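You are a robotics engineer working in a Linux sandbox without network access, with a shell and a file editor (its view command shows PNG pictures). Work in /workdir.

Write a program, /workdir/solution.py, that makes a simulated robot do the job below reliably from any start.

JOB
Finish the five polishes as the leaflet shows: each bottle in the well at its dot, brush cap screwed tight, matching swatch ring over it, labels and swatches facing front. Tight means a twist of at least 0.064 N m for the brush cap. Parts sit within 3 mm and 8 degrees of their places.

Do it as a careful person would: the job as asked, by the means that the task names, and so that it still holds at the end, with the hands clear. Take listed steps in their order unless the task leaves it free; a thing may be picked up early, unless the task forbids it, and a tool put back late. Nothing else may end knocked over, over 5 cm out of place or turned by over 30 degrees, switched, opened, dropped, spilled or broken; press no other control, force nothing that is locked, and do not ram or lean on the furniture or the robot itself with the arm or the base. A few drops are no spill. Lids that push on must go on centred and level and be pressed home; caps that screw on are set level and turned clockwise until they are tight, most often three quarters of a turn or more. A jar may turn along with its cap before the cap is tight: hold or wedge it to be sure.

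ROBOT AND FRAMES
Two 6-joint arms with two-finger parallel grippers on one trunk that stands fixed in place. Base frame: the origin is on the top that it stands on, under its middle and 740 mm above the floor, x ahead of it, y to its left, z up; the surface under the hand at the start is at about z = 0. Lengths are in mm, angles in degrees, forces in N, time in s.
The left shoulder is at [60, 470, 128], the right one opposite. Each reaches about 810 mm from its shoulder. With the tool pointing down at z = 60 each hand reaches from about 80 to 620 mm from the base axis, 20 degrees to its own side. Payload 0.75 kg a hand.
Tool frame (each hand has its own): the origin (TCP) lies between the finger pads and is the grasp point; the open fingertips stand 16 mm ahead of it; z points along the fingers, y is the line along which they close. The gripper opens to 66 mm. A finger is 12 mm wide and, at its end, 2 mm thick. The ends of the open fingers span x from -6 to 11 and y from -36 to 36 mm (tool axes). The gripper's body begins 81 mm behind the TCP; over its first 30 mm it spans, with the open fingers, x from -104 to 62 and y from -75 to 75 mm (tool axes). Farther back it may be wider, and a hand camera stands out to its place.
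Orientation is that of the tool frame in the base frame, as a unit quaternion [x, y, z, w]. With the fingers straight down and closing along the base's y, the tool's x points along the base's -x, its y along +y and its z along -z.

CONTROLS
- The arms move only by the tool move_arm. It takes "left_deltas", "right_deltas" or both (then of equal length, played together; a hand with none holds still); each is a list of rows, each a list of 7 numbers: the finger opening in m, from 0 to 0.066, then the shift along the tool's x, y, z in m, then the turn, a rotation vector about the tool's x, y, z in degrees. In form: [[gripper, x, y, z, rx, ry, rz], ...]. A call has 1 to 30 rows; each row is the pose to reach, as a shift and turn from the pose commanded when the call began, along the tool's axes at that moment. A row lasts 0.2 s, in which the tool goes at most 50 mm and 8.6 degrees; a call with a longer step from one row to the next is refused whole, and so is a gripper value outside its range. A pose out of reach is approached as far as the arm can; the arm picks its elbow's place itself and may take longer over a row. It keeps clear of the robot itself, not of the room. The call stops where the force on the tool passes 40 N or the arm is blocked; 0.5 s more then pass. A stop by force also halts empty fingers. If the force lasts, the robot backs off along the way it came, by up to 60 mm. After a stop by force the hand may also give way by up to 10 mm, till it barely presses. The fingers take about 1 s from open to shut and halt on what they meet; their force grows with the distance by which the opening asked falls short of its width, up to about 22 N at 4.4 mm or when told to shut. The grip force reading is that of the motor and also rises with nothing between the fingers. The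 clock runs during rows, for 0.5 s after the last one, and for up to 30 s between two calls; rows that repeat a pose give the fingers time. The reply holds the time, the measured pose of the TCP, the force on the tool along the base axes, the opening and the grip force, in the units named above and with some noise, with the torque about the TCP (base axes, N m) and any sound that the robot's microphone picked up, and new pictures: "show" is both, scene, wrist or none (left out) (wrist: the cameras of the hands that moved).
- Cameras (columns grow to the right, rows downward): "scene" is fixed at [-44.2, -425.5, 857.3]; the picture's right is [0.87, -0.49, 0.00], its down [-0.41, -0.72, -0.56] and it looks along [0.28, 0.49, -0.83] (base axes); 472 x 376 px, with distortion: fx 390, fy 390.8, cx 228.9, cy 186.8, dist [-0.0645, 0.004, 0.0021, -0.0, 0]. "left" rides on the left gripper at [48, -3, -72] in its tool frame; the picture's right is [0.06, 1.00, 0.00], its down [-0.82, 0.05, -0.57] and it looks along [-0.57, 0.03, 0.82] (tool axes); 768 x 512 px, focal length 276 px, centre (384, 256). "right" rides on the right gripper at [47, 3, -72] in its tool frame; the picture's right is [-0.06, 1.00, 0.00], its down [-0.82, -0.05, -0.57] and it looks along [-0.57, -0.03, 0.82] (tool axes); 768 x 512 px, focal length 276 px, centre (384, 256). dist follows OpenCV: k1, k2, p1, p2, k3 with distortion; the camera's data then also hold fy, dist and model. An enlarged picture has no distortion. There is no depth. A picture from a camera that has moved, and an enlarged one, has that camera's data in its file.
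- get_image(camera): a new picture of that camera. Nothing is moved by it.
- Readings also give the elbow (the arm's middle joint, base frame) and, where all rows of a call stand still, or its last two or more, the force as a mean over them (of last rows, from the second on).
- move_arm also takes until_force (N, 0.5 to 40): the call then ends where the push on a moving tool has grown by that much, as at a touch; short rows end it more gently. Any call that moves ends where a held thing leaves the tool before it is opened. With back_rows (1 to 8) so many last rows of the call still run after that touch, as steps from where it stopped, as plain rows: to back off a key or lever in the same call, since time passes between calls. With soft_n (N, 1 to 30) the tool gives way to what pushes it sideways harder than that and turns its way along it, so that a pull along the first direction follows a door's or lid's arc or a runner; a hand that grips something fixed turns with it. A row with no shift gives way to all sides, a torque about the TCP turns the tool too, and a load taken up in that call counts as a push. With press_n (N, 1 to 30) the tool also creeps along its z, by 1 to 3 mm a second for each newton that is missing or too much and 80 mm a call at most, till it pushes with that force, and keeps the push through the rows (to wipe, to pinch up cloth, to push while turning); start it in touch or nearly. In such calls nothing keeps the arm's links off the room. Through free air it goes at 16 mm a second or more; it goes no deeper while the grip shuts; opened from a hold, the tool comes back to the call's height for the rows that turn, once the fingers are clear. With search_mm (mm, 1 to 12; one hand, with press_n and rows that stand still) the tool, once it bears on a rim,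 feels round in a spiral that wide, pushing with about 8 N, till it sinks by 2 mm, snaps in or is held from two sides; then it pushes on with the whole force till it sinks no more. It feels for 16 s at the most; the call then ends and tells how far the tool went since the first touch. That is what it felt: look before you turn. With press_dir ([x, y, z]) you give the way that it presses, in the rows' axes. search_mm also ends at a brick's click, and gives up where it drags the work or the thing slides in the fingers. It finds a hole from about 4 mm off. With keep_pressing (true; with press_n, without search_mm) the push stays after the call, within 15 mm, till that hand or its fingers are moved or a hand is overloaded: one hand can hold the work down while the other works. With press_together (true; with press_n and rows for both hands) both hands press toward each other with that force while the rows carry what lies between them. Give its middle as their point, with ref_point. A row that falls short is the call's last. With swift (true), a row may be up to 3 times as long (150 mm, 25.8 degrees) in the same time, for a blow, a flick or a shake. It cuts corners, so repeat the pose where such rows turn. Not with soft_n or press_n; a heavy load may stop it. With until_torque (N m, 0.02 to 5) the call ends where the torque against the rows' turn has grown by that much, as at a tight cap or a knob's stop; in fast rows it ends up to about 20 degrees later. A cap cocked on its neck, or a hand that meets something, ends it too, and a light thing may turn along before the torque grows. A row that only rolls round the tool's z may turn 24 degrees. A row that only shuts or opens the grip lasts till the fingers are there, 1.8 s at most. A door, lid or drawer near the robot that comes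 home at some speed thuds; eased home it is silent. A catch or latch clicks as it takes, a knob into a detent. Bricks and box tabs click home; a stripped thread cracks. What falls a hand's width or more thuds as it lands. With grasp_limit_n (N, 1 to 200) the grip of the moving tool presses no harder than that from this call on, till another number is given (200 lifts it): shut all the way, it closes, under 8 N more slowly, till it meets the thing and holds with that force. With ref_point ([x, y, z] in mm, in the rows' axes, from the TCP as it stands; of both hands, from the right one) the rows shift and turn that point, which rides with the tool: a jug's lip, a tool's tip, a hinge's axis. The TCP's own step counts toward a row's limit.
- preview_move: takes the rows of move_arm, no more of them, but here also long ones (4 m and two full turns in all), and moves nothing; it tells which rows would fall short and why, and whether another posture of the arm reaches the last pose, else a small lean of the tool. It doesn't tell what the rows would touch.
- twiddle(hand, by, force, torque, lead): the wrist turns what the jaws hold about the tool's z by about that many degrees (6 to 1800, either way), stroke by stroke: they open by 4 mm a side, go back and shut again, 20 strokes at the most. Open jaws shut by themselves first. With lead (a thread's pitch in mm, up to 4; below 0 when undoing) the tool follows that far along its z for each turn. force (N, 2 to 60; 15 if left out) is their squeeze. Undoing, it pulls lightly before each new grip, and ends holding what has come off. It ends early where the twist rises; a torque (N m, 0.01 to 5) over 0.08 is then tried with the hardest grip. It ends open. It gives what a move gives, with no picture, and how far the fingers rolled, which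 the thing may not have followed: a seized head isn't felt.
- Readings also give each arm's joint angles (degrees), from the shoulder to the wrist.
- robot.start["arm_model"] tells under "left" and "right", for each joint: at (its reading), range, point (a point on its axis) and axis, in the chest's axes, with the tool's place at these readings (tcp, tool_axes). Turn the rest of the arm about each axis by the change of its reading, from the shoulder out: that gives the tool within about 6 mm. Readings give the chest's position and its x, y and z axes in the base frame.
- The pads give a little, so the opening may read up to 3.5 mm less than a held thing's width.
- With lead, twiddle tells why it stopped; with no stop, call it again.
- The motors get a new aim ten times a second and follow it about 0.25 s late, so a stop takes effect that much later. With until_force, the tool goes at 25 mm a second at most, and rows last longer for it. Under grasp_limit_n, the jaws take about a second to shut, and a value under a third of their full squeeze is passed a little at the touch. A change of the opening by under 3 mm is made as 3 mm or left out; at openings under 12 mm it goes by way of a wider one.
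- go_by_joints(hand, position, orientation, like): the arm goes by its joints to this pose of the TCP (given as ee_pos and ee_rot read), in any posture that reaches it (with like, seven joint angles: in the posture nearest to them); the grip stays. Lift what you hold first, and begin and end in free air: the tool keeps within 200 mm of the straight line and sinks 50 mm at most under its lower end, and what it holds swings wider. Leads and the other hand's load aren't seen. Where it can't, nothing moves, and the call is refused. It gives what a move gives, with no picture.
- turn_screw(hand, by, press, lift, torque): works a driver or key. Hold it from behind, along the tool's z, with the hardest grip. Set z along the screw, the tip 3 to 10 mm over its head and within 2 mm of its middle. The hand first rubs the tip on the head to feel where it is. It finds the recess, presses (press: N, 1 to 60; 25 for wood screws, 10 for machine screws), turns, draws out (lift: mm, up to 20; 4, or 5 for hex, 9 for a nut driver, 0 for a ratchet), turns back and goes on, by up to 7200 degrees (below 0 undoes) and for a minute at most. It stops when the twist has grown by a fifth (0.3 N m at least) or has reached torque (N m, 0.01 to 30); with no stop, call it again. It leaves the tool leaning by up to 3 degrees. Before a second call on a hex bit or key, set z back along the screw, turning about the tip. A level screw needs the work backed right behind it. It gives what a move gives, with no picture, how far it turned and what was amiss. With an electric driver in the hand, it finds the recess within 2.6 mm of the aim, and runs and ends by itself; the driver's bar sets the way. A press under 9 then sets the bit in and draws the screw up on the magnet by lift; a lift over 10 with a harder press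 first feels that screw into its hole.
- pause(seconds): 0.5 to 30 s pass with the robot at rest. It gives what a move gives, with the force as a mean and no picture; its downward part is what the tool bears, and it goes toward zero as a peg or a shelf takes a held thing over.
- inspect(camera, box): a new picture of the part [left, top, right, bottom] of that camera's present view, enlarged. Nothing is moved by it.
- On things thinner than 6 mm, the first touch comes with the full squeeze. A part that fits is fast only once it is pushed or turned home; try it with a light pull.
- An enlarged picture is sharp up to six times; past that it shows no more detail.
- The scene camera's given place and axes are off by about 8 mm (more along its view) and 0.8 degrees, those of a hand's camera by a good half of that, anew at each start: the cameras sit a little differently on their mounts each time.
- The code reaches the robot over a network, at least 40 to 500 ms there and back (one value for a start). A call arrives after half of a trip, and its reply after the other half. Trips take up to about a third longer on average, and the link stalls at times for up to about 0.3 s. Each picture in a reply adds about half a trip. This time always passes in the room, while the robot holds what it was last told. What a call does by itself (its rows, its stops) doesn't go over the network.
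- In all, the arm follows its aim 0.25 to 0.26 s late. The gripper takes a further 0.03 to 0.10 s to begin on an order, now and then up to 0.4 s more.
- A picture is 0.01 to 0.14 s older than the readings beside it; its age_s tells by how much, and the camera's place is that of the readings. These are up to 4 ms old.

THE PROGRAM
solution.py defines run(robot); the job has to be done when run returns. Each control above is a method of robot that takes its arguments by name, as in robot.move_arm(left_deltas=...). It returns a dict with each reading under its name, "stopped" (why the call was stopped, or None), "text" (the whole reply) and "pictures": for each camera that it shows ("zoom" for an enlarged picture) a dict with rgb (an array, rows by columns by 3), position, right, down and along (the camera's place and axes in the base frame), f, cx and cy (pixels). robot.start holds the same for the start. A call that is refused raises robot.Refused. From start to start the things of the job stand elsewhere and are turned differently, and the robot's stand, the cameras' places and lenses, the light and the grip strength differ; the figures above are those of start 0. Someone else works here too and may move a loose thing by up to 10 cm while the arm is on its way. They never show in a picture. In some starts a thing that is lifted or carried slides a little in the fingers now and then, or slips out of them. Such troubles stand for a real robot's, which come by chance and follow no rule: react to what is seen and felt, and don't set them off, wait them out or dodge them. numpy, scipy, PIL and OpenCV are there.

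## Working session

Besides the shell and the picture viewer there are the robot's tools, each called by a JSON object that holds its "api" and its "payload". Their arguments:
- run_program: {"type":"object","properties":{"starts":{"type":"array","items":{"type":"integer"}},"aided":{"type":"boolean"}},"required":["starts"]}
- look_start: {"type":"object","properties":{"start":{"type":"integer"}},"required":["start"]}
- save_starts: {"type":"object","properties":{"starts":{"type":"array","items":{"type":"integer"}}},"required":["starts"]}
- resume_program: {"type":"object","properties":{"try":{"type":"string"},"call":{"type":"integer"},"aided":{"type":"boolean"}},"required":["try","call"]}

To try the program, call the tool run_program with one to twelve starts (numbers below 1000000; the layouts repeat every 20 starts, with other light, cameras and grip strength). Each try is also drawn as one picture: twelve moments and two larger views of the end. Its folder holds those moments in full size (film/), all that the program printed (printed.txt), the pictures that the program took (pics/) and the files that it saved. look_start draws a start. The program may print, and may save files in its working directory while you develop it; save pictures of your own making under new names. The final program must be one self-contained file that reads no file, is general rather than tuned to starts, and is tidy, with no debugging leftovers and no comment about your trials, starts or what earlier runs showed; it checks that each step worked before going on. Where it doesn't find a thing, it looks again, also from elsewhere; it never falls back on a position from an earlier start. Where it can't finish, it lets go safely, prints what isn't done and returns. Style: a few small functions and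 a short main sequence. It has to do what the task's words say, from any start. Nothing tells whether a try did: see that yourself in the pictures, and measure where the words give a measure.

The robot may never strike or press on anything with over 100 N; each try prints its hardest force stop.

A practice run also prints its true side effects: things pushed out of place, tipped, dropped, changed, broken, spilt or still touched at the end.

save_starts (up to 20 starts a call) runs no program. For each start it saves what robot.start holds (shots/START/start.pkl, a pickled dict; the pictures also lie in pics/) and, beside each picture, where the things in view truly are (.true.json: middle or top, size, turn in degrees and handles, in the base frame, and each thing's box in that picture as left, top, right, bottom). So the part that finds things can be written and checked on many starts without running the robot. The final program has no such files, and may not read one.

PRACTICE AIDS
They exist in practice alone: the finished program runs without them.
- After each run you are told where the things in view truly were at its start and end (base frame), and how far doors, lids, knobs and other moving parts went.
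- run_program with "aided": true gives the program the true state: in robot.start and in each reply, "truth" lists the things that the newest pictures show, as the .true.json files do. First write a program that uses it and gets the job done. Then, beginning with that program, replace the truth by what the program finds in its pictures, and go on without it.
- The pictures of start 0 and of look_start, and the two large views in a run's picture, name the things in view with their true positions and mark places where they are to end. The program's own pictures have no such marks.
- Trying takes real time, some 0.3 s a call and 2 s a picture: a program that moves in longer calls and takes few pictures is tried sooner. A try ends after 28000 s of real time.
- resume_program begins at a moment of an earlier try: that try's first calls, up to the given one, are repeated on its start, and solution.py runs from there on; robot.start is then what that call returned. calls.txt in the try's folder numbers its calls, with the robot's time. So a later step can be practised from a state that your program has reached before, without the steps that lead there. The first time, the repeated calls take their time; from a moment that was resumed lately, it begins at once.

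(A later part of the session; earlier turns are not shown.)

```bash
cd /workdir && cat src/a_shapes.py src/b_vision.py
```

```text
"""Finishes five nail polishes: bottles into the rack, brush caps screwed on, swatch rings over them.

Poses are 4 x 4 matrices in the base frame; lengths are in mm and angles in degrees.
"""
import copy
from functools import cache

import cv2
import numpy as np
from numpy.linalg import inv, norm
from scipy.optimize import least_squares
from scipy.spatial.transform import Rotation


# ---------------------------------------------------------------- geometry

def frame(at=(0, 0, 0), turn=(0, 0, 0)):
    pose = np.eye(4)
    pose[:3, :3] = cv2.Rodrigues(np.radians(np.array(turn, float)))[0]
    pose[:3, 3] = at
    return pose


def spin(angle):
    return frame(turn=(0, 0, angle))


def raised(pose, height):
    return frame((0, 0, height)) @ pose


def put(pose, points):
    return np.asarray(points, float) @ pose[:3, :3].T + pose[:3, 3]


def turn_of(pose):
    return Rotation.from_matrix(pose[:3, :3]).as_rotvec(degrees=True)


def offset(a, b):
    """Shift and turn that lead from pose a to pose b, in a's axes."""
    step = inv(a) @ b
    return np.r_[step[:3, 3], turn_of(step)]


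def yaw_of(pose):
    return np.degrees(np.arctan2(pose[1, 0] - pose[0, 1], pose[0, 0] + pose[1, 1]))


def tilt_of(pose):
    return np.degrees(np.arccos(np.clip(pose[2, 2], -1, 1)))


def level(pose):
    """The pose set upright on the spot."""
    return frame(pose[:3, 3], (0, 0, yaw_of(pose)))


def on_table(pose):
    return raised(level(pose), -pose[2, 3])


def grid(*axes):
    return np.stack(np.meshgrid(*axes, indexing="ij"), -1).reshape(-1, len(axes)).astype(float)


def span(reach, step):
    return np.arange(-(reach // step), reach // step + 1) * step


# ---------------------------------------------------------------- shapes
# Edges are rows of point and direction, in the thing's own frame. Its front is at -y.

BOARD, HOLDER = 6, 38


def hoop(radius, z, count=24, at=(0, 0)):
    angle = np.arange(count) * 2 * np.pi / count
    x, y, zero = np.cos(angle), np.sin(angle), np.zeros(count)
    return np.c_[at[0] + radius * x, at[1] + radius * y, np.add(z, zero), -y, x, zero]


def line(a, b, count):
    a, step = np.array(a, float), np.subtract(b, a)
    return np.c_[a + np.linspace(.1, .9, count)[:, None] * step, np.tile(step / norm(step), (count, 1))]


def oblong(x, y, z, count, at=(0, 0)):
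    corners = np.array([[-x, -y, z], [x, -y, z], [x, y, z], [-x, y, z]]) + [*at, 0]
    return np.vstack([line(corners[i - 1], corners[i], count[i % 2]) for i in range(4)])


def rounded_square(half, z):
    corner = hoop(5, z, 12, (half - 5, half - 5))[:4, :3]
    return np.vstack([put(spin(angle), corner) for angle in (0, 90, 180, 270)])


def outline(corners, eye, count):
    """Edges spread evenly along the silhouette of a convex body."""
    rays = corners - eye
    ahead = rays.mean(0) / norm(rays.mean(0))
    across = np.cross(ahead, (.3, .5, .8))
    flat = rays @ np.c_[across, np.cross(ahead, across)] / (rays @ ahead)[:, None]
    hull = cv2.convexHull(flat.astype("f4") * 1000, returnPoints=False).ravel()
    hull = np.r_[hull, hull[0]]
    way = np.r_[0, np.cumsum(norm(np.diff(flat[hull], axis=0), axis=1))]
    index, share = np.divmod(np.interp((np.arange(count) + .5) * way[-1] / count, way, range(len(way))), 1)
    index = index.astype(int)
    steps = np.diff(corners[hull], axis=0)[index]
    return np.c_[corners[hull][index] + steps * share[:, None], steps / norm(steps, axis=1)[:, None]]


def near_side(edges, eye):
    return edges[((eye - edges[:, :3])[:, :2] * edges[:, :2]).sum(1) > 0]


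def standing(height):
    return frame((0, 0, height))


def lying(height):
    return frame((0, 0, height), (90, 0, 0))


# A shape lists where its colour shows (painted), how it may rest (stances, the usual ones first) and how it is held:
# the spot on the pads that meets its axis, the height of the fingertips, and the tool's turns and leans.


class Bottle:
    name, width, height, neck = "bottle", 30, 36, 47
    body = np.vstack([rounded_square(*ring) for ring in ((12.55, 0), (14.8, 1.8), (14.8, 34.6), (13.5, 36))])
    solids = body, hoop(6.5, (neck, height) * 6, 12)[:, :3]
    corners = np.vstack(solids)
    painted = hoop(11, height, 12)[:, :3]
    middle, yaws = (0, 0, 26), np.arange(0, 90, 10)
    stances, usual = (standing(BOARD), lying(18), standing(21), lying(36)), 1
    pad, tips, turns, leans, lying_leans = (3, 0, 6), 18, np.arange(0, 360, 90), (0, 10, 20), (-42, 45, 52)
    label = grid((-8, -4, 0, 4, 8), [-15.2], (17, 20, 23, 26, 29, 31))

    @staticmethod
    def edges(eye):
        return np.vstack([outline(Bottle.body, eye, 60), hoop(6.08, Bottle.neck), hoop(4.37, Bottle.neck),
                          near_side(hoop(6.08, Bottle.height), eye)])


class Cap:
    name, width, height, brush = "cap", 18, 34, 28
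    body = np.vstack([hoop(*ring, 32)[:, :3] for ring in ((9, 0), (9, 31.6), (7.2, height))])
    solids = body, hoop(2.5, (-brush, 0) * 4, 8)[:, :3]
    corners = np.vstack(solids)
    painted = grid((-3, 3), (-3, 3), (12, 22, 32))
    middle, yaws = (0, 0, 22), [0]
    stances, usual = (standing(HOLDER), lying(BOARD + 8), lying(30), lying(HOLDER + 9)), 2
    pad, tips, turns, leans, lying_leans = (3, 0, 6), 9, np.arange(0, 360, 15), (15, 25, 35, 45, 55), (55, 65, 75)

    @staticmethod
    def edges(eye):
        top = [hoop(7.2, Cap.height, 32)] if eye[2] > Cap.height + 10 else []
        return np.vstack([outline(Cap.body, eye, 56), *top])


class LyingCap(Cap):
    """The stem tells which way it points."""
    stem = np.vstack([hoop(1.4, -15, 12), hoop(1.4, -3, 12)])[:, :3]

    @staticmethod
    def edges(eye):
        return np.vstack([Cap.edges(eye), outline(LyingCap.stem, eye, 20)])


class HeldCap(Cap):
    """The brush tells how it sits in the fingers."""
    tuft = np.vstack([hoop(*ring, 16)[:, :3] for ring in ((2.05, -16), (2.5, -23.5), (.9, -28.3))])

    @staticmethod
    def edges(eye):
        tuft = outline(HeldCap.tuft, eye, 30)
        return np.vstack([outline(Cap.body, eye, 130), hoop(7.2, Cap.height, 32),
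                          tuft[tuft[:, 2] < -9 * (eye[2] + 15) / norm(eye[:2]) - 1]])


class Ring:
    name, width, height = "ring", 27, 9
    swatch = np.vstack([hoop(size, 0)[:, [0, 2, 1]] * (7.8, 1, 12.5) + (0, y, 11.8)
                        for y, size in ((-12.8, 1), (-15.9, 1), (-17.2, .42))])
    solids = np.vstack([hoop(13.5, 0), hoop(13.5, height)])[:, :3], swatch
    corners = np.vstack(solids)
    painted = grid((-3, 0, 3), [-14.8], (13, 17, 20))
    middle, yaws = (0, -15, 14), np.arange(0, 360, 10)
    stances, usual = (standing(BOARD), standing(21)), 1
    pad, tips, turns, leans, lying_leans = (4, 0, 12), 1.5, (75, 90, 105, 255, 270, 285), (0, 10, 20), ()

    @staticmethod
    def edges(eye):
        return np.vstack([hoop(13.5, Ring.height, 36), hoop(9.75, Ring.height, 36),
                          near_side(hoop(13.5, 0), eye), outline(Ring.swatch, eye, 28)])


class Rack:
    half, floor = np.array([150, 38.4, 21]), 9.3
    colours = ("red", "yellow", "teal", "purple", "pink")
    dots, wells = grid(span(116, 58), [-24.6], [21]), grid(span(116, 58), [6.4], [floor])
    top = np.vstack([hoop(8.7, 21, 24, dot[:2]) for dot in dots] + [oblong(*half, (8, 30))]
                    + [oblong(15.85, 15.85, 21, (6, 6), well[:2]) for well in wells])

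    @staticmethod
    def edges(eye):
        return Rack.top


class Fingers:
    """The gripper, in the tool frame."""
    tip, open = 16, 66

    @staticmethod
    def corners(gap):
        """One finger's outline: up its inner edge, across its tip and down its ridge."""
        return np.array([[-10.4, 2.3, -14], [-.83, 0, 16], [9.08, 0, 15.9], [9.08, 1.38, 15.9],
                         [13.16, 9.84, -4.1]]) + (0, gap / 2, 0)

    @staticmethod
    def edges(eye):
        pairs = [Fingers.corners(Fingers.open) * (1, side, 1) for side in (1, -1)]
        return np.vstack([line(c[i], c[i + 1], 14) for c in pairs for i in (0, 1, 3)])

    @staticmethod
    @cache
    def bulk(gap):
        """Points on the outside of the fingers, the body and the cameras."""
        back = np.array([0, 6, 13, 20, 30, 45, 60])
        fingers = [np.c_[-.8 - .32 * back + x * (9.9 + .52 * back), side * (gap / 2 + y * (1.4 + .42 * back)), 16 - back]
                   for x in (0, .5, 1) for y in (0, 1) for side in (1, -1)]
        return np.vstack(fingers + [grid((40, 62), (-10, 10), (-62, -85)), grid((-28, 28), span(75, 25), (-81, -111)),
                                    grid((-60, -85, -110), span(32, 32), (-109, -153)), hoop(40, -190, 8)[:, :3]])

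    @staticmethod
    def shadow(gap):
        """Points round all that one finger hides from the hand's camera."""
        root = np.array([[-34, 8, -88], [-34, 90, -88], [17, 20, -24], [12, 90, -34]]) + (0, gap / 2, 0)
        return np.vstack([Fingers.corners(gap), root])


# ---------------------------------------------------------------- vision

# Hue, its tolerance, and least saturation.
PAINTS = {"red": (358, 11, .55), "yellow": (49, 10, .5), "teal": (178, 20, .35), "purple": (274, 20, .35),
          "pink": (330, 16, .25), "gold": (33, 15, .42)}
STANDING, LOOSE = (3, 3, 3, .5, .5, 4), (3, 3, 3, 3, 3, 4)


class View:
    """A picture with the pose of its camera. It keeps track of which of its pixels have a clear sight."""

    def __init__(self, picture, camera, zoom=1):
        self.rgb, self.zoom = picture["rgb"], zoom
        self.image = cv2.GaussianBlur(self.rgb.astype("f4"), (0, 0), .7)
        self.camera, self.focal = camera, picture["f"]
        self.centre = np.array([picture["cx"], picture["cy"]], float)
        self.hsv = cv2.cvtColor(self.image / 255, cv2.COLOR_RGB2HSV)
        self.clear = np.zeros(self.image.shape[:2], "f4")
        self.clear[3:-3, 3:-3] = 1
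        coarse = cv2.GaussianBlur(self.rgb.astype("f4"), (0, 0), .7 * zoom)
        dx, dy = (cv2.Sobel(coarse, -1, *order) * zoom / 8 for order in ((1, 0), (0, 1)))
        slopes = np.dstack([(dx * dx - dy * dy).sum(2), 2 * (dx * dy).sum(2)])
        self.grain = cv2.GaussianBlur(slopes / ((dx * dx + dy * dy).sum(2)[..., None] + 20), (0, 0), zoom)

    def pixels(self, points):
        seen = (points - self.camera[:3, 3]) @ self.camera[:3, :3]
        return seen[..., :2] / np.maximum(seen[..., 2:], 1) * self.focal + self.centre

    def at_height(self, pixel, z):
        ray = self.camera[:3, :3] @ np.r_[(pixel - self.centre) / self.focal, 1]
        return self.camera[:3, 3] + ray * (z - self.camera[2, 3]) / min(ray[2], -1e-3)

    def scale(self, point):
        """Pixels per mm at that point."""
        return self.focal / max((point - self.camera[:3, 3]) @ self.camera[:3, 2], 1)

    def eye(self, pose):
        return put(inv(pose), self.camera[:3, 3])

    def without(self, solids):
        """The view less what these convex bodies cover."""
        view = copy.copy(self)
        view.clear = self.clear.copy()
        for corners in solids:
            hull = cv2.convexHull(np.clip(self.pixels(corners), -9000, 9000).astype("i4"))
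            cv2.fillConvexPoly(view.clear, hull, 0)
            cv2.polylines(view.clear, [hull], True, 0, int(2 + 3 * self.zoom))
        return view

    def height_over(self, base, point):
        """How high a point lies that is right above the base point. Errors in the depth of either drop out."""
        eye = self.camera[:3, 3]
        ray = point - eye
        return eye[2] + ray[2] * ((base - eye)[:2] @ ray[:2]) / (ray[:2] @ ray[:2]) - base[2]

    def paint(self, colour):
        hue, saturation, value = cv2.split(self.hsv)
        if colour == "white":
            return ((saturation < .3) & (value > .35)).astype("f4")
        aim, tolerance, least = PAINTS[colour]
        return ((abs((hue - aim + 180) % 360 - 180) < tolerance) & (saturation > least) & (value > .08)).astype("f4")

    def trace(self, pose, edges):
        """Where the edges fall in the picture, and their normals there."""
        spots = self.pixels(put(pose, edges[:, :3]))
        along = self.pixels(put(pose, edges[:, :3] + .1 * edges[:, 3:])) - spots
        return spots, along[:, ::-1] * (1, -1) / (norm(along, axis=1)[:, None] + 1e-9)


def sample(image, spots):
    spots = np.clip(spots, -9, 9999).astype("f4")
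    found = cv2.remap(image, spots.reshape(-1, *spots.shape[-2:]), None, cv2.INTER_LINEAR)
    return found.reshape(spots.shape[:-1] + image.shape[2:])


def visible_edges(view, shape, pose, floor):
    edges = shape.edges(view.eye(pose))
    return edges[put(pose, edges[:, :3])[:, 2] > floor]


def match(view, shape, poses, shifts, paint=None, floor=-np.inf, least=.6):
    """Of all these poses, each shifted in all these ways, the one whose edges and colour suit the picture best."""
    best, best_pose = -1, poses[0]
    for pose in poses:
        edges = visible_edges(view, shape, pose, floor)
        x, y = view.trace(pose, edges)[1].T
        spots = view.pixels(put(pose, edges[:, :3]) + shifts[:, None])
        clear = sample(view.clear, spots)
        scores = ((sample(view.grain, spots) * np.c_[x * x - y * y, 2 * x * y]).sum(2) * clear).sum(1)
        scores /= np.maximum(clear.sum(1), min(least * len(edges), 45))
        if paint is not None:
            scores += .3 * sample(paint, view.pixels(put(pose, shape.painted) + shifts[:, None])).mean(1)
        if scores.max() > best:
            best, best_pose = scores.max(), frame(shifts[scores.argmax()]) @ pose
    return best_pose


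def nearest_edges(view, spots, normals, reach):
    """How far along each normal the picture has an edge, and whether it has one."""
    steps = span(reach + 1, .5)
    colours = sample(view.image, spots[:, None] + steps[:, None] * normals[:, None])
    slope = norm(colours[:, 2:] - colours[:, :-2], axis=2)
    before, here, after = slope[:, :-2], slope[:, 1:-1], slope[:, 2:]
    peaks = np.where((here >= before) & (here > after) & (here > 4), np.sqrt(here), 0)
    pick = np.arange(len(spots)), (peaks * np.exp(-(steps[2:-2] / reach) ** 2)).argmax(1)
    fine = (after - before)[pick] / np.maximum(2 * (2 * here - before - after)[pick], 1e-6)
    return steps[2:-2][pick[1]] + .5 * np.clip(fine, -.5, .5), peaks[pick] > 0


def refine(view, shape, pose, slack, floor=-np.inf, start=4, least=.6, axes=None):
    """Fits the pose to edges up to start pixels away, within the slack (shift and turn in its own or the given axes).

    Gives the pose and the share of its edges that the picture bears out; less if under the least share is in sight.
    """
    first, turned = pose, np.kron(np.eye(2), np.eye(3) if axes is None else axes[:3, :3].T @ pose[:3, :3])
    stiffness = turned.T / np.square(slack) @ turned
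    for reach in np.geomspace(start * view.zoom, 1.25 + .25 * view.zoom, int(start + view.zoom)):
        edges = visible_edges(view, shape, pose, floor)
        spots, normals = view.trace(pose, edges)
        clear = sample(view.clear, spots) > .5
        misses, found = nearest_edges(view, spots, normals, reach)
        into_camera = inv(view.camera) @ pose
        seen = put(into_camera, edges[:, :3])
        pull = np.c_[normals, -(normals * (spots - view.centre)).sum(1) / view.focal] * view.focal
        pull = pull / np.maximum(seen[:, 2:], 1) @ into_camera[:3, :3]
        slopes = np.c_[pull, np.radians(np.cross(edges[:, :3], pull))]
        step, gone = np.zeros(6), offset(first, pose)
        for _ in range(4):
            weighted = slopes.T * (clear * found / (1 + (2 * (misses - slopes @ step) / reach) ** 2) ** 2)
            step = np.linalg.solve(weighted @ slopes + stiffness, weighted @ misses - stiffness @ gone)
        pose = pose @ frame(step[:3], step[3:])
    borne_out = clear & found & (abs(misses - slopes @ step) < .55 + .25 * view.zoom)
    return pose, borne_out.sum() / max(clear.sum(), least * len(edges), 1)


def patches(view, paint, z, apart):
    """The middles of the patches of a paint, as points at height z; the broadest come first."""
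    depth = cv2.distanceTransform((paint * view.clear).astype("u1"), cv2.DIST_L2, 3)
    depth = cv2.GaussianBlur(depth, (0, 0), 1)
    points = []
    for _ in range(25):
        _, deepest, _, pixel = cv2.minMaxLoc(depth)
        point = view.at_height(pixel, z)
        if deepest < 1:
            break
        cv2.circle(depth, pixel, int(max(apart * view.scale(point), 1.5 * deepest + 3)), 0, -1)
        if deepest > view.scale(point) and norm((point - view.camera[:3, 3])[:2]) < 1.6 * (view.camera[2, 3] - z):
            points.append(point)
    return points


def painted_share(view, shape, pose, paint):
    spots = view.pixels(put(pose, shape.painted))
    clear = sample(view.clear, spots)
    return (sample(paint, spots) * clear).sum() / max(clear.sum(), len(spots) / 4)


def face_swatch(view, pose, paint):
    """The ring's pose turned so that its swatch covers most of the paint."""
    def covered(angle):
        hull = cv2.convexHull(view.pixels(put(pose @ spin(angle), Ring.swatch)).astype("f4"))[:, 0]
        inside = hull.mean(0) + np.array([.5, .7, .85])[:, None, None] * (hull - hull.mean(0))
        return ((sample(paint, inside) - .4) * sample(view.clear, inside)).mean()

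    angles = span(40, 2)
    scores = np.array([covered(angle) for angle in angles])
    return pose @ spin(angles[scores >= scores.max() - .03].mean())


def track(view, shape, colour, poses, reach, slack=STANDING, floor=-np.inf, least=.6):
    """The part's pose within reach of one of these, and how well it fits (0 to 1). With no colour, edges alone count."""
    if tilt_of(poses[0]) > 45:
        shape, slack = LyingCap if shape is Cap else shape, LOOSE
    paint = view.paint(colour) if colour else None
    step = max(2.5 * view.zoom / view.scale(poses[0][:3, 3]), reach / 14)
    pose = match(view, shape, poses, grid(span(reach, step), span(reach, step), [0]), paint, floor)
    pose, fit = refine(view, shape, pose, slack, floor, least=least)
    if shape is Ring and colour:
        pose, fit = refine(view, shape, face_swatch(view, pose, paint), (*slack[:5], 1.5), floor, 2, least)
    DBG.fit(view, shape, pose, fit, floor)  #DBG
    return pose, fit * min(1, painted_share(view, shape, pose, paint) / .6) if colour else fit


def spot(view, shape, colour, stance):
    """All parts of that shape and colour that the view shows in this stance, as (pose, fit), the best first."""
    middle = put(stance, shape.middle)
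    yaw_sets = [shape.yaws] if tilt_of(stance) < 1 else np.arange(0, 360, 10).reshape(2, -1)
    found = []
    for point in patches(view, view.paint(colour), middle[2], .8 * shape.width)[:10]:
        for yaws in yaw_sets:
            poses = [frame(point, (0, 0, yaw)) @ frame(-middle) @ stance for yaw in yaws]
            found.append(track(view, shape, colour, poses, 8 if shape is Ring else 18))
    return sorted(found, key=lambda hit: -hit[1])


def spot_rack(view):
    """The rack's pose from its row of dots, and how well it fits. The view's camera may be well off."""
    blobs = [patches(view, view.paint(colour), Rack.half[2], 10)[:6] for colour in Rack.colours]
    rows = []
    for i, j in [(i, j) for i in range(5) for j in range(i + 1, 5)]:
        for a, b in [(a, b) for a in blobs[i] for b in blobs[j] if 46 < norm(b - a) / (j - i) < 70]:
            expected = [a + (b - a) * (k - i) / (j - i) for k in range(5)]
            row = {k: p for k in range(5) for p in blobs[k] if norm(p - expected[k]) < 7}
            if len(row) >= 3 and not any(str(row) == str(other) for other in rows):
                rows.append(row)
    fits = [fit_dots(view, row) for row in sorted(rows, key=len, reverse=True)[:4]]
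    return max(fits, key=lambda hit: hit[1], default=(None, 0))


def fit_dots(view, row):
    dots, points = Rack.dots[list(row)], np.array(list(row.values()))
    x, y, _ = points[-1] - points[0]
    turned = spin(np.degrees(np.arctan2(y, x)))
    guess = frame((points - put(turned, dots)).mean(0)) @ turned
    slack = np.array([30, 30, 12, 3, 3, 10])
    step = least_squares(lambda s: np.r_[(view.pixels(put(guess @ frame(s[:3], s[3:]), dots))
                                          - view.pixels(points)).ravel(), s / slack], np.zeros(6)).x
    return refine(view, Rack, guess @ frame(step[:3], step[3:]), slack, start=6)


def spot_fingers(views, mount):
    """The open fingers' pose in the frame that the mount is given in. They are what stays dark in all views."""
    brightest = np.max([view.rgb for view in views], axis=0)
    lens = {"f": views[0].focal, "cx": views[0].centre[0], "cy": views[0].centre[1]}
    dark = np.where(brightest.max(2, keepdims=True) < .55 * np.median(brightest[:200].max(2)), 0, [200] * 3)
    shifts = grid(span(14, 1), span(12, 1), span(18, 1.5))
    pose = match(View({"rgb": dark, **lens}, mount), Fingers, [np.eye(4)], shifts)
    return refine(View({"rgb": brightest, **lens}, mount), Fingers, pose, (5, 5, 5, .3, .3, .3))[0]


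def label_share(view, pose):
    """How white the bottle's front is where the label belongs; 0 if the view doesn't show that face."""
    eye = view.eye(pose) - Bottle.label.mean(0)
    spots = view.pixels(put(pose, Bottle.label))
    if -eye[1] < .2 * norm(eye) or sample(view.clear, spots).mean() < .8:
        return 0
    return sample(view.paint("white"), spots).mean()
```

{"api": "run_program", "payload": {"starts": [205,206,209,210,211,213,215,218]}}

```text
start 205: the program ran to its end; ended at 97 s after 46 calls; force stops 0; side effects: house red is still touched; picture: runs/020_start205/film.png
truly, at the start (base frame, mm): house color rack middle [300.0, 39.0, 11.0], turned -83.0 degrees; house polish bottle middle [271.0, 439.0, 30.0], turned -81.0 degrees; house polish bottle middle [272.0, 371.0, 30.0], turned -95.0 degrees; house polish bottle middle [278.0, 303.0, 30.0], turned -84.0 degrees; house polish bottle middle [343.0, 409.0, 30.0], turned -92.0 degrees; house polish bottle middle [342.0, 350.0, 30.0], turned 108.0 degrees; swatch ring middle [261.0, -168.0, 19.0], turned -90.0 degrees; swatch ring middle [261.0, -214.0, 19.0], turned -90.0 degrees; swatch ring middle [261.0, -260.0, 19.0], turned -90.0 degrees; swatch ring middle [261.0, -306.0, 19.0], turned -90.0 degrees; swatch ring middle [261.0, -352.0, 19.0], turned -90.0 degrees; brush cap middle [330.0, -168.0, 41.0], turned -90.0 degrees; brush cap middle [330.0, -214.0, 41.0], turned -90.0 degrees; brush cap middle [330.0, -260.0, 41.0], turned -90.0 degrees; brush cap middle [330.0, -306.0, 41.0], turned -90.0 degrees; brush cap middle [330.0, -352.0, 41.0], turned -90.0 degrees
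truly, at the end (base frame, mm): house color rack middle [300.0, 39.0, 11.0], turned -83.0 degrees; house polish bottle middle [271.0, 439.0, 30.0], turned -81.0 degrees; house polish bottle middle [272.0, 371.0, 30.0], turned -95.0 degrees; house polish bottle middle [293.0, 156.0, 33.0], turned -83.0 degrees; house polish bottle middle [343.0, 409.0, 30.0], turned -92.0 degrees; house polish bottle middle [342.0, 350.0, 30.0], turned 108.0 degrees; swatch ring middle [261.0, -168.0, 19.0], turned -90.0 degrees; swatch ring middle [261.0, -214.0, 19.0], turned -90.0 degrees; swatch ring middle [261.0, -260.0, 19.0], turned -90.0 degrees; swatch ring middle [261.0, -306.0, 19.0], turned -90.0 degrees; swatch ring middle [261.0, -352.0, 19.0], turned -90.0 degrees; brush cap middle [330.0, -168.0, 41.0], turned -90.0 degrees; brush cap middle [330.0, -214.0, 41.0], turned -90.0 degrees; brush cap middle [330.0, -260.0, 41.0], turned -90.0 degrees; brush cap middle [330.0, -306.0, 41.0], turned -90.0 degrees; brush cap middle [330.0, -352.0, 41.0], turned -90.0 degrees
ew', extra(robot.preview_move(**{arm.side + '_deltas': [[0, 0, 0, 0, 0, 0, 0], [0, 0, 0, -2, 0, 0, 0]]})))
                                            ~~~~~~~~~~~~~~~~~~^^^^^^^^^^^^^^^^^^^^^^^^^^^^^^^^^^^^^^^^^^^^^^^^^^^^^^^^^^^^^^^^^^^^^^^^^^^
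  File "solution.py", line 1473, in call
    out = getattr(s.r, n)(**k); DBG.calls += 1; DBG.t = out.get('t', DBG.t)
           ~~~~~~~~~~~~^^
Refused: -2 is not a number from -1.5 to 1.5

start 206: the program ran to its end; ended at 14 s after 7 calls; force stops 0; side effects: none; picture: runs/020_start206/film.png
truly, at the start (base frame, mm): house color rack middle [367.0, 47.0, 11.0], turned 95.0 degrees; house polish bottle middle [289.0, 421.0, 30.0], turned -91.0 degrees; house polish bottle middle [279.0, 354.0, 30.0], turned -105.0 degrees; house polish bottle middle [274.0, 286.0, 30.0], turned -94.0 degrees; house polish bottle middle [355.0, 380.0, 30.0], turned -102.0 degrees; house polish bottle middle [346.0, 309.0, 30.0], turned -88.0 degrees; swatch ring middle [258.0, -156.0, 19.0], turned -92.0 degrees; swatch ring middle [256.0, -202.0, 19.0], turned -92.0 degrees; swatch ring middle [255.0, -248.0, 19.0], turned -92.0 degrees; swatch ring middle [253.0, -294.0, 19.0], turned -92.0 degrees; swatch ring middle [251.0, -340.0, 19.0], turned -92.0 degrees; brush cap middle [327.0, -159.0, 41.0], turned -92.0 degrees; brush cap middle [325.0, -205.0, 41.0], turned -92.0 degrees; brush cap middle [323.0, -251.0, 41.0], turned -92.0 degrees; brush cap middle [322.0, -296.0, 41.0], turned -92.0 degrees; brush cap middle [320.0, -342.0, 41.0], turned -92.0 degrees
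truly, at the end (base frame, mm): house color rack middle [367.0, 47.0, 11.0], turned 95.0 degrees; house polish bottle middle [289.0, 421.0, 30.0], turned -91.0 degrees; house polish bottle middle [279.0, 354.0, 30.0], turned -105.0 degrees; house polish bottle middle [274.0, 286.0, 30.0], turned -94.0 degrees; house polish bottle middle [355.0, 380.0, 30.0], turned -102.0 degrees; house polish bottle middle [346.0, 309.0, 30.0], turned -88.0 degrees; swatch ring middle [258.0, -156.0, 19.0], turned -92.0 degrees; swatch ring middle [256.0, -202.0, 19.0], turned -92.0 degrees; swatch ring middle [255.0, -248.0, 19.0], turned -92.0 degrees; swatch ring middle [253.0, -294.0, 19.0], turned -92.0 degrees; swatch ring middle [251.0, -340.0, 19.0], turned -92.0 degrees; brush cap middle [327.0, -159.0, 41.0], turned -92.0 degrees; brush cap middle [325.0, -205.0, 41.0], turned -92.0 degrees; brush cap middle [323.0, -251.0, 41.0], turned -92.0 degrees; brush cap middle [322.0, -296.0, 41.0], turned -92.0 degrees; brush cap middle [320.0, -342.0, 41.0], turned -92.0 degrees
e(bench.right); bench.calibrate(bench.left)
    ~~~~~~~~~~~~~~~^^^^^^^^^^^^^
  File "solution.py", line 987, in calibrate
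    view = self.look_at(arm, near_end + (12, 0, 0), height, [yaw * arm.sign], lean)
  File "solution.py", line 913, in look_at
    self.go(arm, tool)
    ~~~~~~~^^^^^^^^^^^
  File "solution.py", line 904, in go
    arm.travel(arm.within_reach(tool))
    ~~~~~~~~~~^^^^^^^^^^^^^^^^^^^^^^^^
  File "solution.py", line 620, in travel
    raise Trouble(f"the {self.side} arm finds no way to {goal[:3, 3].round()}")
<run_path>.Trouble: the right arm finds no way to [374.  17. 140.]

start 209: the program ran to its end; ended at 102 s after 51 calls; force stops 0; side effects: house red is still touched; picture: runs/020_start209/film.png
truly, at the start (base frame, mm): house color rack middle [336.0, 67.0, 11.0], turned -94.0 degrees; house polish bottle middle [265.0, 439.0, 30.0], turned -90.0 degrees; house polish bottle middle [256.0, 371.0, 30.0], turned -104.0 degrees; house polish bottle middle [265.0, 310.0, 30.0], turned -32.0 degrees; house polish bottle middle [336.0, 408.0, 30.0], turned 64.0 degrees; house polish bottle middle [323.0, 328.0, 30.0], turned -87.0 degrees; swatch ring middle [277.0, -159.0, 19.0], turned -89.0 degrees; swatch ring middle [277.0, -205.0, 19.0], turned -89.0 degrees; swatch ring middle [278.0, -251.0, 19.0], turned -89.0 degrees; swatch ring middle [278.0, -297.0, 19.0], turned -89.0 degrees; swatch ring middle [279.0, -343.0, 19.0], turned -89.0 degrees; brush cap middle [346.0, -159.0, 41.0], turned -89.0 degrees; brush cap middle [346.0, -205.0, 41.0], turned -89.0 degrees; brush cap middle [347.0, -251.0, 41.0], turned -89.0 degrees; brush cap middle [347.0, -297.0, 41.0], turned -89.0 degrees; brush cap middle [348.0, -343.0, 41.0], turned -89.0 degrees
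truly, at the end (base frame, mm): house color rack middle [336.0, 67.0, 11.0], turned -94.0 degrees; house polish bottle middle [265.0, 439.0, 30.0], turned -90.0 degrees; house polish bottle middle [256.0, 371.0, 30.0], turned -104.0 degrees; house polish bottle middle [349.0, 183.0, 33.0], turned -94.0 degrees; house polish bottle middle [336.0, 408.0, 30.0], turned 64.0 degrees; house polish bottle middle [323.0, 328.0, 30.0], turned -87.0 degrees; swatch ring middle [277.0, -159.0, 19.0], turned -89.0 degrees; swatch ring middle [277.0, -205.0, 19.0], turned -89.0 degrees; swatch ring middle [278.0, -251.0, 19.0], turned -89.0 degrees; swatch ring middle [278.0, -297.0, 19.0], turned -89.0 degrees; swatch ring middle [279.0, -343.0, 19.0], turned -89.0 degrees; brush cap middle [346.0, -159.0, 41.0], turned -89.0 degrees; brush cap middle [346.0, -205.0, 41.0], turned -89.0 degrees; brush cap middle [347.0, -251.0, 41.0], turned -89.0 degrees; brush cap middle [347.0, -297.0, 41.0], turned -89.0 degrees; brush cap middle [348.0, -343.0, 41.0], turned -89.0 degrees
ew', extra(robot.preview_move(**{arm.side + '_deltas': [[0, 0, 0, 0, 0, 0, 0], [0, 0, 0, -2, 0, 0, 0]]})))
                                            ~~~~~~~~~~~~~~~~~~^^^^^^^^^^^^^^^^^^^^^^^^^^^^^^^^^^^^^^^^^^^^^^^^^^^^^^^^^^^^^^^^^^^^^^^^^^^
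  File "solution.py", line 1473, in call
    out = getattr(s.r, n)(**k); DBG.calls += 1; DBG.t = out.get('t', DBG.t)
           ~~~~~~~~~~~~^^
Refused: -2 is not a number from -1.5 to 1.5

start 210: the program ran to its end; ended at 82 s after 42 calls; force stops 0; side effects: house teal is still touched; picture: runs/020_start210/film.png
truly, at the start (base frame, mm): house color rack middle [313.0, 59.0, 11.0], turned -72.0 degrees; house polish bottle middle [284.0, 428.0, 30.0], turned -83.0 degrees; house polish bottle middle [274.0, 351.0, 30.0], turned 5.0 degrees; house polish bottle middle [288.0, 293.0, 30.0], turned -86.0 degrees; house polish bottle middle [356.0, 397.0, 30.0], turned -94.0 degrees; house polish bottle middle [356.0, 326.0, 30.0], turned -80.0 degrees; swatch ring middle [255.0, -169.0, 19.0], turned -88.0 degrees; swatch ring middle [256.0, -215.0, 19.0], turned -88.0 degrees; swatch ring middle [258.0, -261.0, 19.0], turned -88.0 degrees; swatch ring middle [260.0, -307.0, 19.0], turned -88.0 degrees; swatch ring middle [261.0, -373.0, 19.0], turned -171.0 degrees; brush cap middle [324.0, -166.0, 41.0], turned -88.0 degrees; brush cap middle [325.0, -212.0, 41.0], turned -88.0 degrees; brush cap middle [327.0, -258.0, 41.0], turned -88.0 degrees; brush cap middle [329.0, -304.0, 41.0], turned -88.0 degrees; brush cap middle [330.0, -350.0, 41.0], turned -88.0 degrees
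truly, at the end (base frame, mm): house color rack middle [313.0, 59.0, 11.0], turned -72.0 degrees; house polish bottle middle [318.0, 61.0, 33.0], turned -72.0 degrees; house polish bottle middle [274.0, 351.0, 30.0], turned 5.0 degrees; house polish bottle middle [288.0, 293.0, 30.0], turned -86.0 degrees; house polish bottle middle [356.0, 397.0, 30.0], turned -94.0 degrees; house polish bottle middle [356.0, 326.0, 30.0], turned -80.0 degrees; swatch ring middle [255.0, -169.0, 19.0], turned -88.0 degrees; swatch ring middle [256.0, -215.0, 19.0], turned -88.0 degrees; swatch ring middle [258.0, -261.0, 19.0], turned -88.0 degrees; swatch ring middle [260.0, -307.0, 19.0], turned -88.0 degrees; swatch ring middle [261.0, -373.0, 19.0], turned -171.0 degrees; brush cap middle [324.0, -166.0, 41.0], turned -88.0 degrees; brush cap middle [325.0, -212.0, 41.0], turned -88.0 degrees; brush cap middle [327.0, -258.0, 41.0], turned -88.0 degrees; brush cap middle [329.0, -304.0, 41.0], turned -88.0 degrees; brush cap middle [330.0, -350.0, 41.0], turned -88.0 degrees
ew', extra(robot.preview_move(**{arm.side + '_deltas': [[0, 0, 0, 0, 0, 0, 0], [0, 0, 0, -2, 0, 0, 0]]})))
                                            ~~~~~~~~~~~~~~~~~~^^^^^^^^^^^^^^^^^^^^^^^^^^^^^^^^^^^^^^^^^^^^^^^^^^^^^^^^^^^^^^^^^^^^^^^^^^^
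  File "solution.py", line 1473, in call
    out = getattr(s.r, n)(**k); DBG.calls += 1; DBG.t = out.get('t', DBG.t)
           ~~~~~~~~~~~~^^
Refused: -2 is not a number from -1.5 to 1.5

start 211: the program ran to its end; ended at 112 s after 56 calls; force stops 0; side effects: house teal is still touched; picture: runs/020_start211/film.png
truly, at the start (base frame, mm): house color rack middle [273.0, 50.0, 11.0], turned -96.0 degrees; house polish bottle middle [289.0, 457.0, 30.0], turned -106.0 degrees; house polish bottle middle [281.0, 398.0, 30.0], turned 166.0 degrees; house polish bottle middle [239.0, 331.0, 30.0], turned -109.0 degrees; house polish bottle middle [354.0, 378.0, 30.0], turned 58.0 degrees; house polish bottle middle [327.0, 328.0, 30.0], turned -66.0 degrees; swatch ring middle [247.0, -160.0, 19.0], turned -90.0 degrees; swatch ring middle [247.0, -206.0, 19.0], turned -90.0 degrees; swatch ring middle [247.0, -252.0, 19.0], turned -90.0 degrees; swatch ring middle [247.0, -298.0, 19.0], turned -90.0 degrees; swatch ring middle [248.0, -344.0, 19.0], turned -90.0 degrees; brush cap middle [316.0, -160.0, 41.0], turned -90.0 degrees; brush cap middle [316.0, -206.0, 41.0], turned -90.0 degrees; brush cap middle [316.0, -252.0, 41.0], turned -90.0 degrees; brush cap middle [316.0, -298.0, 41.0], turned -90.0 degrees; brush cap middle [316.0, -344.0, 41.0], turned -90.0 degrees
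truly, at the end (base frame, mm): house color rack middle [273.0, 50.0, 11.0], turned -96.0 degrees; house polish bottle middle [280.0, 40.0, 44.0], turned -95.0 degrees; house polish bottle middle [281.0, 398.0, 30.0], turned 166.0 degrees; house polish bottle middle [239.0, 331.0, 30.0], turned -109.0 degrees; house polish bottle middle [354.0, 378.0, 30.0], turned 58.0 degrees; house polish bottle middle [327.0, 328.0, 30.0], turned -66.0 degrees; swatch ring middle [247.0, -160.0, 19.0], turned -90.0 degrees; swatch ring middle [247.0, -206.0, 19.0], turned -90.0 degrees; swatch ring middle [247.0, -252.0, 19.0], turned -90.0 degrees; swatch ring middle [247.0, -298.0, 19.0], turned -90.0 degrees; swatch ring middle [248.0, -344.0, 19.0], turned -90.0 degrees; brush cap middle [316.0, -160.0, 41.0], turned -90.0 degrees; brush cap middle [316.0, -206.0, 41.0], turned -90.0 degrees; brush cap middle [316.0, -252.0, 41.0], turned -90.0 degrees; brush cap middle [316.0, -298.0, 41.0], turned -90.0 degrees; brush cap middle [316.0, -344.0, 41.0], turned -90.0 degrees
ew', extra(robot.preview_move(**{arm.side + '_deltas': [[0, 0, 0, 0, 0, 0, 0], [0, 0, 0, -2, 0, 0, 0]]})))
                                            ~~~~~~~~~~~~~~~~~~^^^^^^^^^^^^^^^^^^^^^^^^^^^^^^^^^^^^^^^^^^^^^^^^^^^^^^^^^^^^^^^^^^^^^^^^^^^
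  File "solution.py", line 1473, in call
    out = getattr(s.r, n)(**k); DBG.calls += 1; DBG.t = out.get('t', DBG.t)
           ~~~~~~~~~~~~^^
Refused: -2 is not a number from -1.5 to 1.5

start 213: the program ran to its end; ended at 77 s after 41 calls; force stops 0; side effects: none; picture: runs/020_start213/film.png
truly, at the start (base frame, mm): house color rack middle [336.0, 41.0, 11.0], turned -88.0 degrees; house polish bottle middle [261.0, 419.0, 30.0], turned -84.0 degrees; house polish bottle middle [259.0, 351.0, 30.0], turned -98.0 degrees; house polish bottle middle [259.0, 300.0, 30.0], turned -25.0 degrees; house polish bottle middle [332.0, 385.0, 30.0], turned -95.0 degrees; house polish bottle middle [330.0, 314.0, 30.0], turned -81.0 degrees; swatch ring middle [263.0, -163.0, 19.0], turned -88.0 degrees; swatch ring middle [265.0, -209.0, 19.0], turned -88.0 degrees; swatch ring middle [267.0, -255.0, 19.0], turned -88.0 degrees; swatch ring middle [269.0, -301.0, 19.0], turned -88.0 degrees; swatch ring middle [271.0, -347.0, 19.0], turned -88.0 degrees; brush cap middle [332.0, -160.0, 41.0], turned -88.0 degrees; brush cap middle [334.0, -206.0, 41.0], turned -88.0 degrees; brush cap middle [336.0, -252.0, 41.0], turned -88.0 degrees; brush cap middle [337.0, -298.0, 41.0], turned -88.0 degrees; brush cap middle [339.0, -344.0, 41.0], turned -88.0 degrees
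truly, at the end (base frame, mm): house color rack middle [336.0, 41.0, 11.0], turned -88.0 degrees; house polish bottle middle [278.0, 394.0, 30.0], turned -89.0 degrees; house polish bottle middle [259.0, 351.0, 30.0], turned -98.0 degrees; house polish bottle middle [259.0, 300.0, 30.0], turned -25.0 degrees; house polish bottle middle [332.0, 385.0, 30.0], turned -95.0 degrees; house polish bottle middle [330.0, 314.0, 30.0], turned -81.0 degrees; swatch ring middle [263.0, -163.0, 19.0], turned -88.0 degrees; swatch ring middle [265.0, -209.0, 19.0], turned -88.0 degrees; swatch ring middle [267.0, -255.0, 19.0], turned -88.0 degrees; swatch ring middle [269.0, -301.0, 19.0], turned -88.0 degrees; swatch ring middle [271.0, -347.0, 19.0], turned -88.0 degrees; brush cap middle [332.0, -160.0, 41.0], turned -88.0 degrees; brush cap middle [334.0, -206.0, 41.0], turned -88.0 degrees; brush cap middle [336.0, -252.0, 41.0], turned -88.0 degrees; brush cap middle [337.0, -298.0, 41.0], turned -88.0 degrees; brush cap middle [339.0, -344.0, 41.0], turned -88.0 degrees
Traceback (most recent call last):
  File "solution.py", line 1480, in run
    try: _run(Counted(robot))
         ~~~~^^^^^^^^^^^^^^^^
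  File "solution.py", line 1511, in _run
    arm, goal = fetch(bench, bottle, level(bench.well(polish)))
                ~~~~~^^^^^^^^^^^^^^^^^^^^^^^^^^^^^^^^^^^^^^^^^^
  File "solution.py", line 1181, in fetch
    grab(bench, arm, part, hold)
    ~~~~^^^^^^^^^^^^^^^^^^^^^^^^
  File "solution.py", line 1095, in grab
    raise Trouble(f"the {part} is no longer where it was")
<run_path>.Trouble: the teal bottle is no longer where it was

start 215: the program ran to its end; ended at 102 s after 47 calls; force stops 0; side effects: house red is still touched; picture: runs/020_start215/film.png
truly, at the start (base frame, mm): house color rack middle [322.0, 63.0, 11.0], turned -75.0 degrees; house polish bottle middle [262.0, 420.0, 30.0], turned -84.0 degrees; house polish bottle middle [260.0, 352.0, 30.0], turned -98.0 degrees; house polish bottle middle [249.0, 300.0, 30.0], turned 53.0 degrees; house polish bottle middle [333.0, 387.0, 30.0], turned -95.0 degrees; house polish bottle middle [343.0, 338.0, 30.0], turned 154.0 degrees; swatch ring middle [259.0, -159.0, 19.0], turned -93.0 degrees; swatch ring middle [257.0, -205.0, 19.0], turned -93.0 degrees; swatch ring middle [255.0, -251.0, 19.0], turned -93.0 degrees; swatch ring middle [252.0, -297.0, 19.0], turned -93.0 degrees; swatch ring middle [255.0, -355.0, 19.0], turned 8.0 degrees; brush cap middle [328.0, -163.0, 41.0], turned -93.0 degrees; brush cap middle [326.0, -209.0, 41.0], turned -93.0 degrees; brush cap middle [323.0, -255.0, 41.0], turned -93.0 degrees; brush cap middle [321.0, -301.0, 41.0], turned -93.0 degrees; brush cap middle [319.0, -346.0, 41.0], turned -93.0 degrees
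truly, at the end (base frame, mm): house color rack middle [322.0, 63.0, 11.0], turned -75.0 degrees; house polish bottle middle [262.0, 420.0, 30.0], turned -84.0 degrees; house polish bottle middle [260.0, 352.0, 30.0], turned -98.0 degrees; house polish bottle middle [298.0, 178.0, 39.0], turned -75.0 degrees; house polish bottle middle [333.0, 387.0, 30.0], turned -95.0 degrees; house polish bottle middle [343.0, 338.0, 30.0], turned 154.0 degrees; swatch ring middle [259.0, -159.0, 19.0], turned -93.0 degrees; swatch ring middle [257.0, -205.0, 19.0], turned -93.0 degrees; swatch ring middle [255.0, -251.0, 19.0], turned -93.0 degrees; swatch ring middle [252.0, -297.0, 19.0], turned -93.0 degrees; swatch ring middle [255.0, -355.0, 19.0], turned 8.0 degrees; brush cap middle [328.0, -163.0, 41.0], turned -93.0 degrees; brush cap middle [326.0, -209.0, 41.0], turned -93.0 degrees; brush cap middle [323.0, -255.0, 41.0], turned -93.0 degrees; brush cap middle [321.0, -301.0, 41.0], turned -93.0 degrees; brush cap middle [319.0, -346.0, 41.0], turned -93.0 degrees
ew', extra(robot.preview_move(**{arm.side + '_deltas': [[0, 0, 0, 0, 0, 0, 0], [0, 0, 0, -2, 0, 0, 0]]})))
                                            ~~~~~~~~~~~~~~~~~~^^^^^^^^^^^^^^^^^^^^^^^^^^^^^^^^^^^^^^^^^^^^^^^^^^^^^^^^^^^^^^^^^^^^^^^^^^^
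  File "solution.py", line 1473, in call
    out = getattr(s.r, n)(**k); DBG.calls += 1; DBG.t = out.get('t', DBG.t)
           ~~~~~~~~~~~~^^
Refused: -2 is not a number from -1.5 to 1.5

start 218: the program ran to its end; ended at 93 s after 57 calls; force stops 0; side effects: house yellow is still touched; picture: runs/020_start218/film.png
truly, at the start (base frame, mm): house color rack middle [296.0, 63.0, 11.0], turned -98.0 degrees; house polish bottle middle [282.0, 413.0, 30.0], turned 6.0 degrees; house polish bottle middle [270.0, 364.0, 30.0], turned -95.0 degrees; house polish bottle middle [276.0, 297.0, 30.0], turned -84.0 degrees; house polish bottle middle [341.0, 403.0, 30.0], turned -92.0 degrees; house polish bottle middle [344.0, 332.0, 30.0], turned -78.0 degrees; swatch ring middle [248.0, -168.0, 19.0], turned -82.0 degrees; swatch ring middle [238.0, -215.0, 19.0], turned 85.0 degrees; swatch ring middle [261.0, -259.0, 19.0], turned -82.0 degrees; swatch ring middle [268.0, -305.0, 19.0], turned -82.0 degrees; swatch ring middle [275.0, -350.0, 19.0], turned -82.0 degrees; brush cap middle [316.0, -158.0, 41.0], turned -82.0 degrees; brush cap middle [323.0, -204.0, 41.0], turned -82.0 degrees; brush cap middle [329.0, -249.0, 41.0], turned -82.0 degrees; brush cap middle [336.0, -295.0, 41.0], turned -82.0 degrees; brush cap middle [343.0, -340.0, 41.0], turned -82.0 degrees
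truly, at the end (base frame, mm): house color rack middle [296.0, 63.0, 11.0], turned -98.0 degrees; house polish bottle middle [282.0, 413.0, 30.0], turned 6.0 degrees; house polish bottle middle [270.0, 364.0, 30.0], turned -95.0 degrees; house polish bottle middle [276.0, 297.0, 30.0], turned -84.0 degrees; house polish bottle middle [311.0, 120.0, 33.0], turned -98.0 degrees; house polish bottle middle [344.0, 332.0, 30.0], turned -78.0 degrees; swatch ring middle [248.0, -168.0, 19.0], turned -82.0 degrees; swatch ring middle [238.0, -215.0, 19.0], turned 85.0 degrees; swatch ring middle [261.0, -259.0, 19.0], turned -82.0 degrees; swatch ring middle [268.0, -305.0, 19.0], turned -82.0 degrees; swatch ring middle [275.0, -350.0, 19.0], turned -82.0 degrees; brush cap middle [316.0, -158.0, 41.0], turned -82.0 degrees; brush cap middle [323.0, -204.0, 41.0], turned -82.0 degrees; brush cap middle [329.0, -249.0, 41.0], turned -82.0 degrees; brush cap middle [336.0, -295.0, 41.0], turned -82.0 degrees; brush cap middle [343.0, -340.0, 41.0], turned -82.0 degrees
ew', extra(robot.preview_move(**{arm.side + '_deltas': [[0, 0, 0, 0, 0, 0, 0], [0, 0, 0, -2, 0, 0, 0]]})))
                                            ~~~~~~~~~~~~~~~~~~^^^^^^^^^^^^^^^^^^^^^^^^^^^^^^^^^^^^^^^^^^^^^^^^^^^^^^^^^^^^^^^^^^^^^^^^^^^
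  File "solution.py", line 1473, in call
    out = getattr(s.r, n)(**k); DBG.calls += 1; DBG.t = out.get('t', DBG.t)
           ~~~~~~~~~~~~^^
Refused: -2 is not a number from -1.5 to 1.5
```

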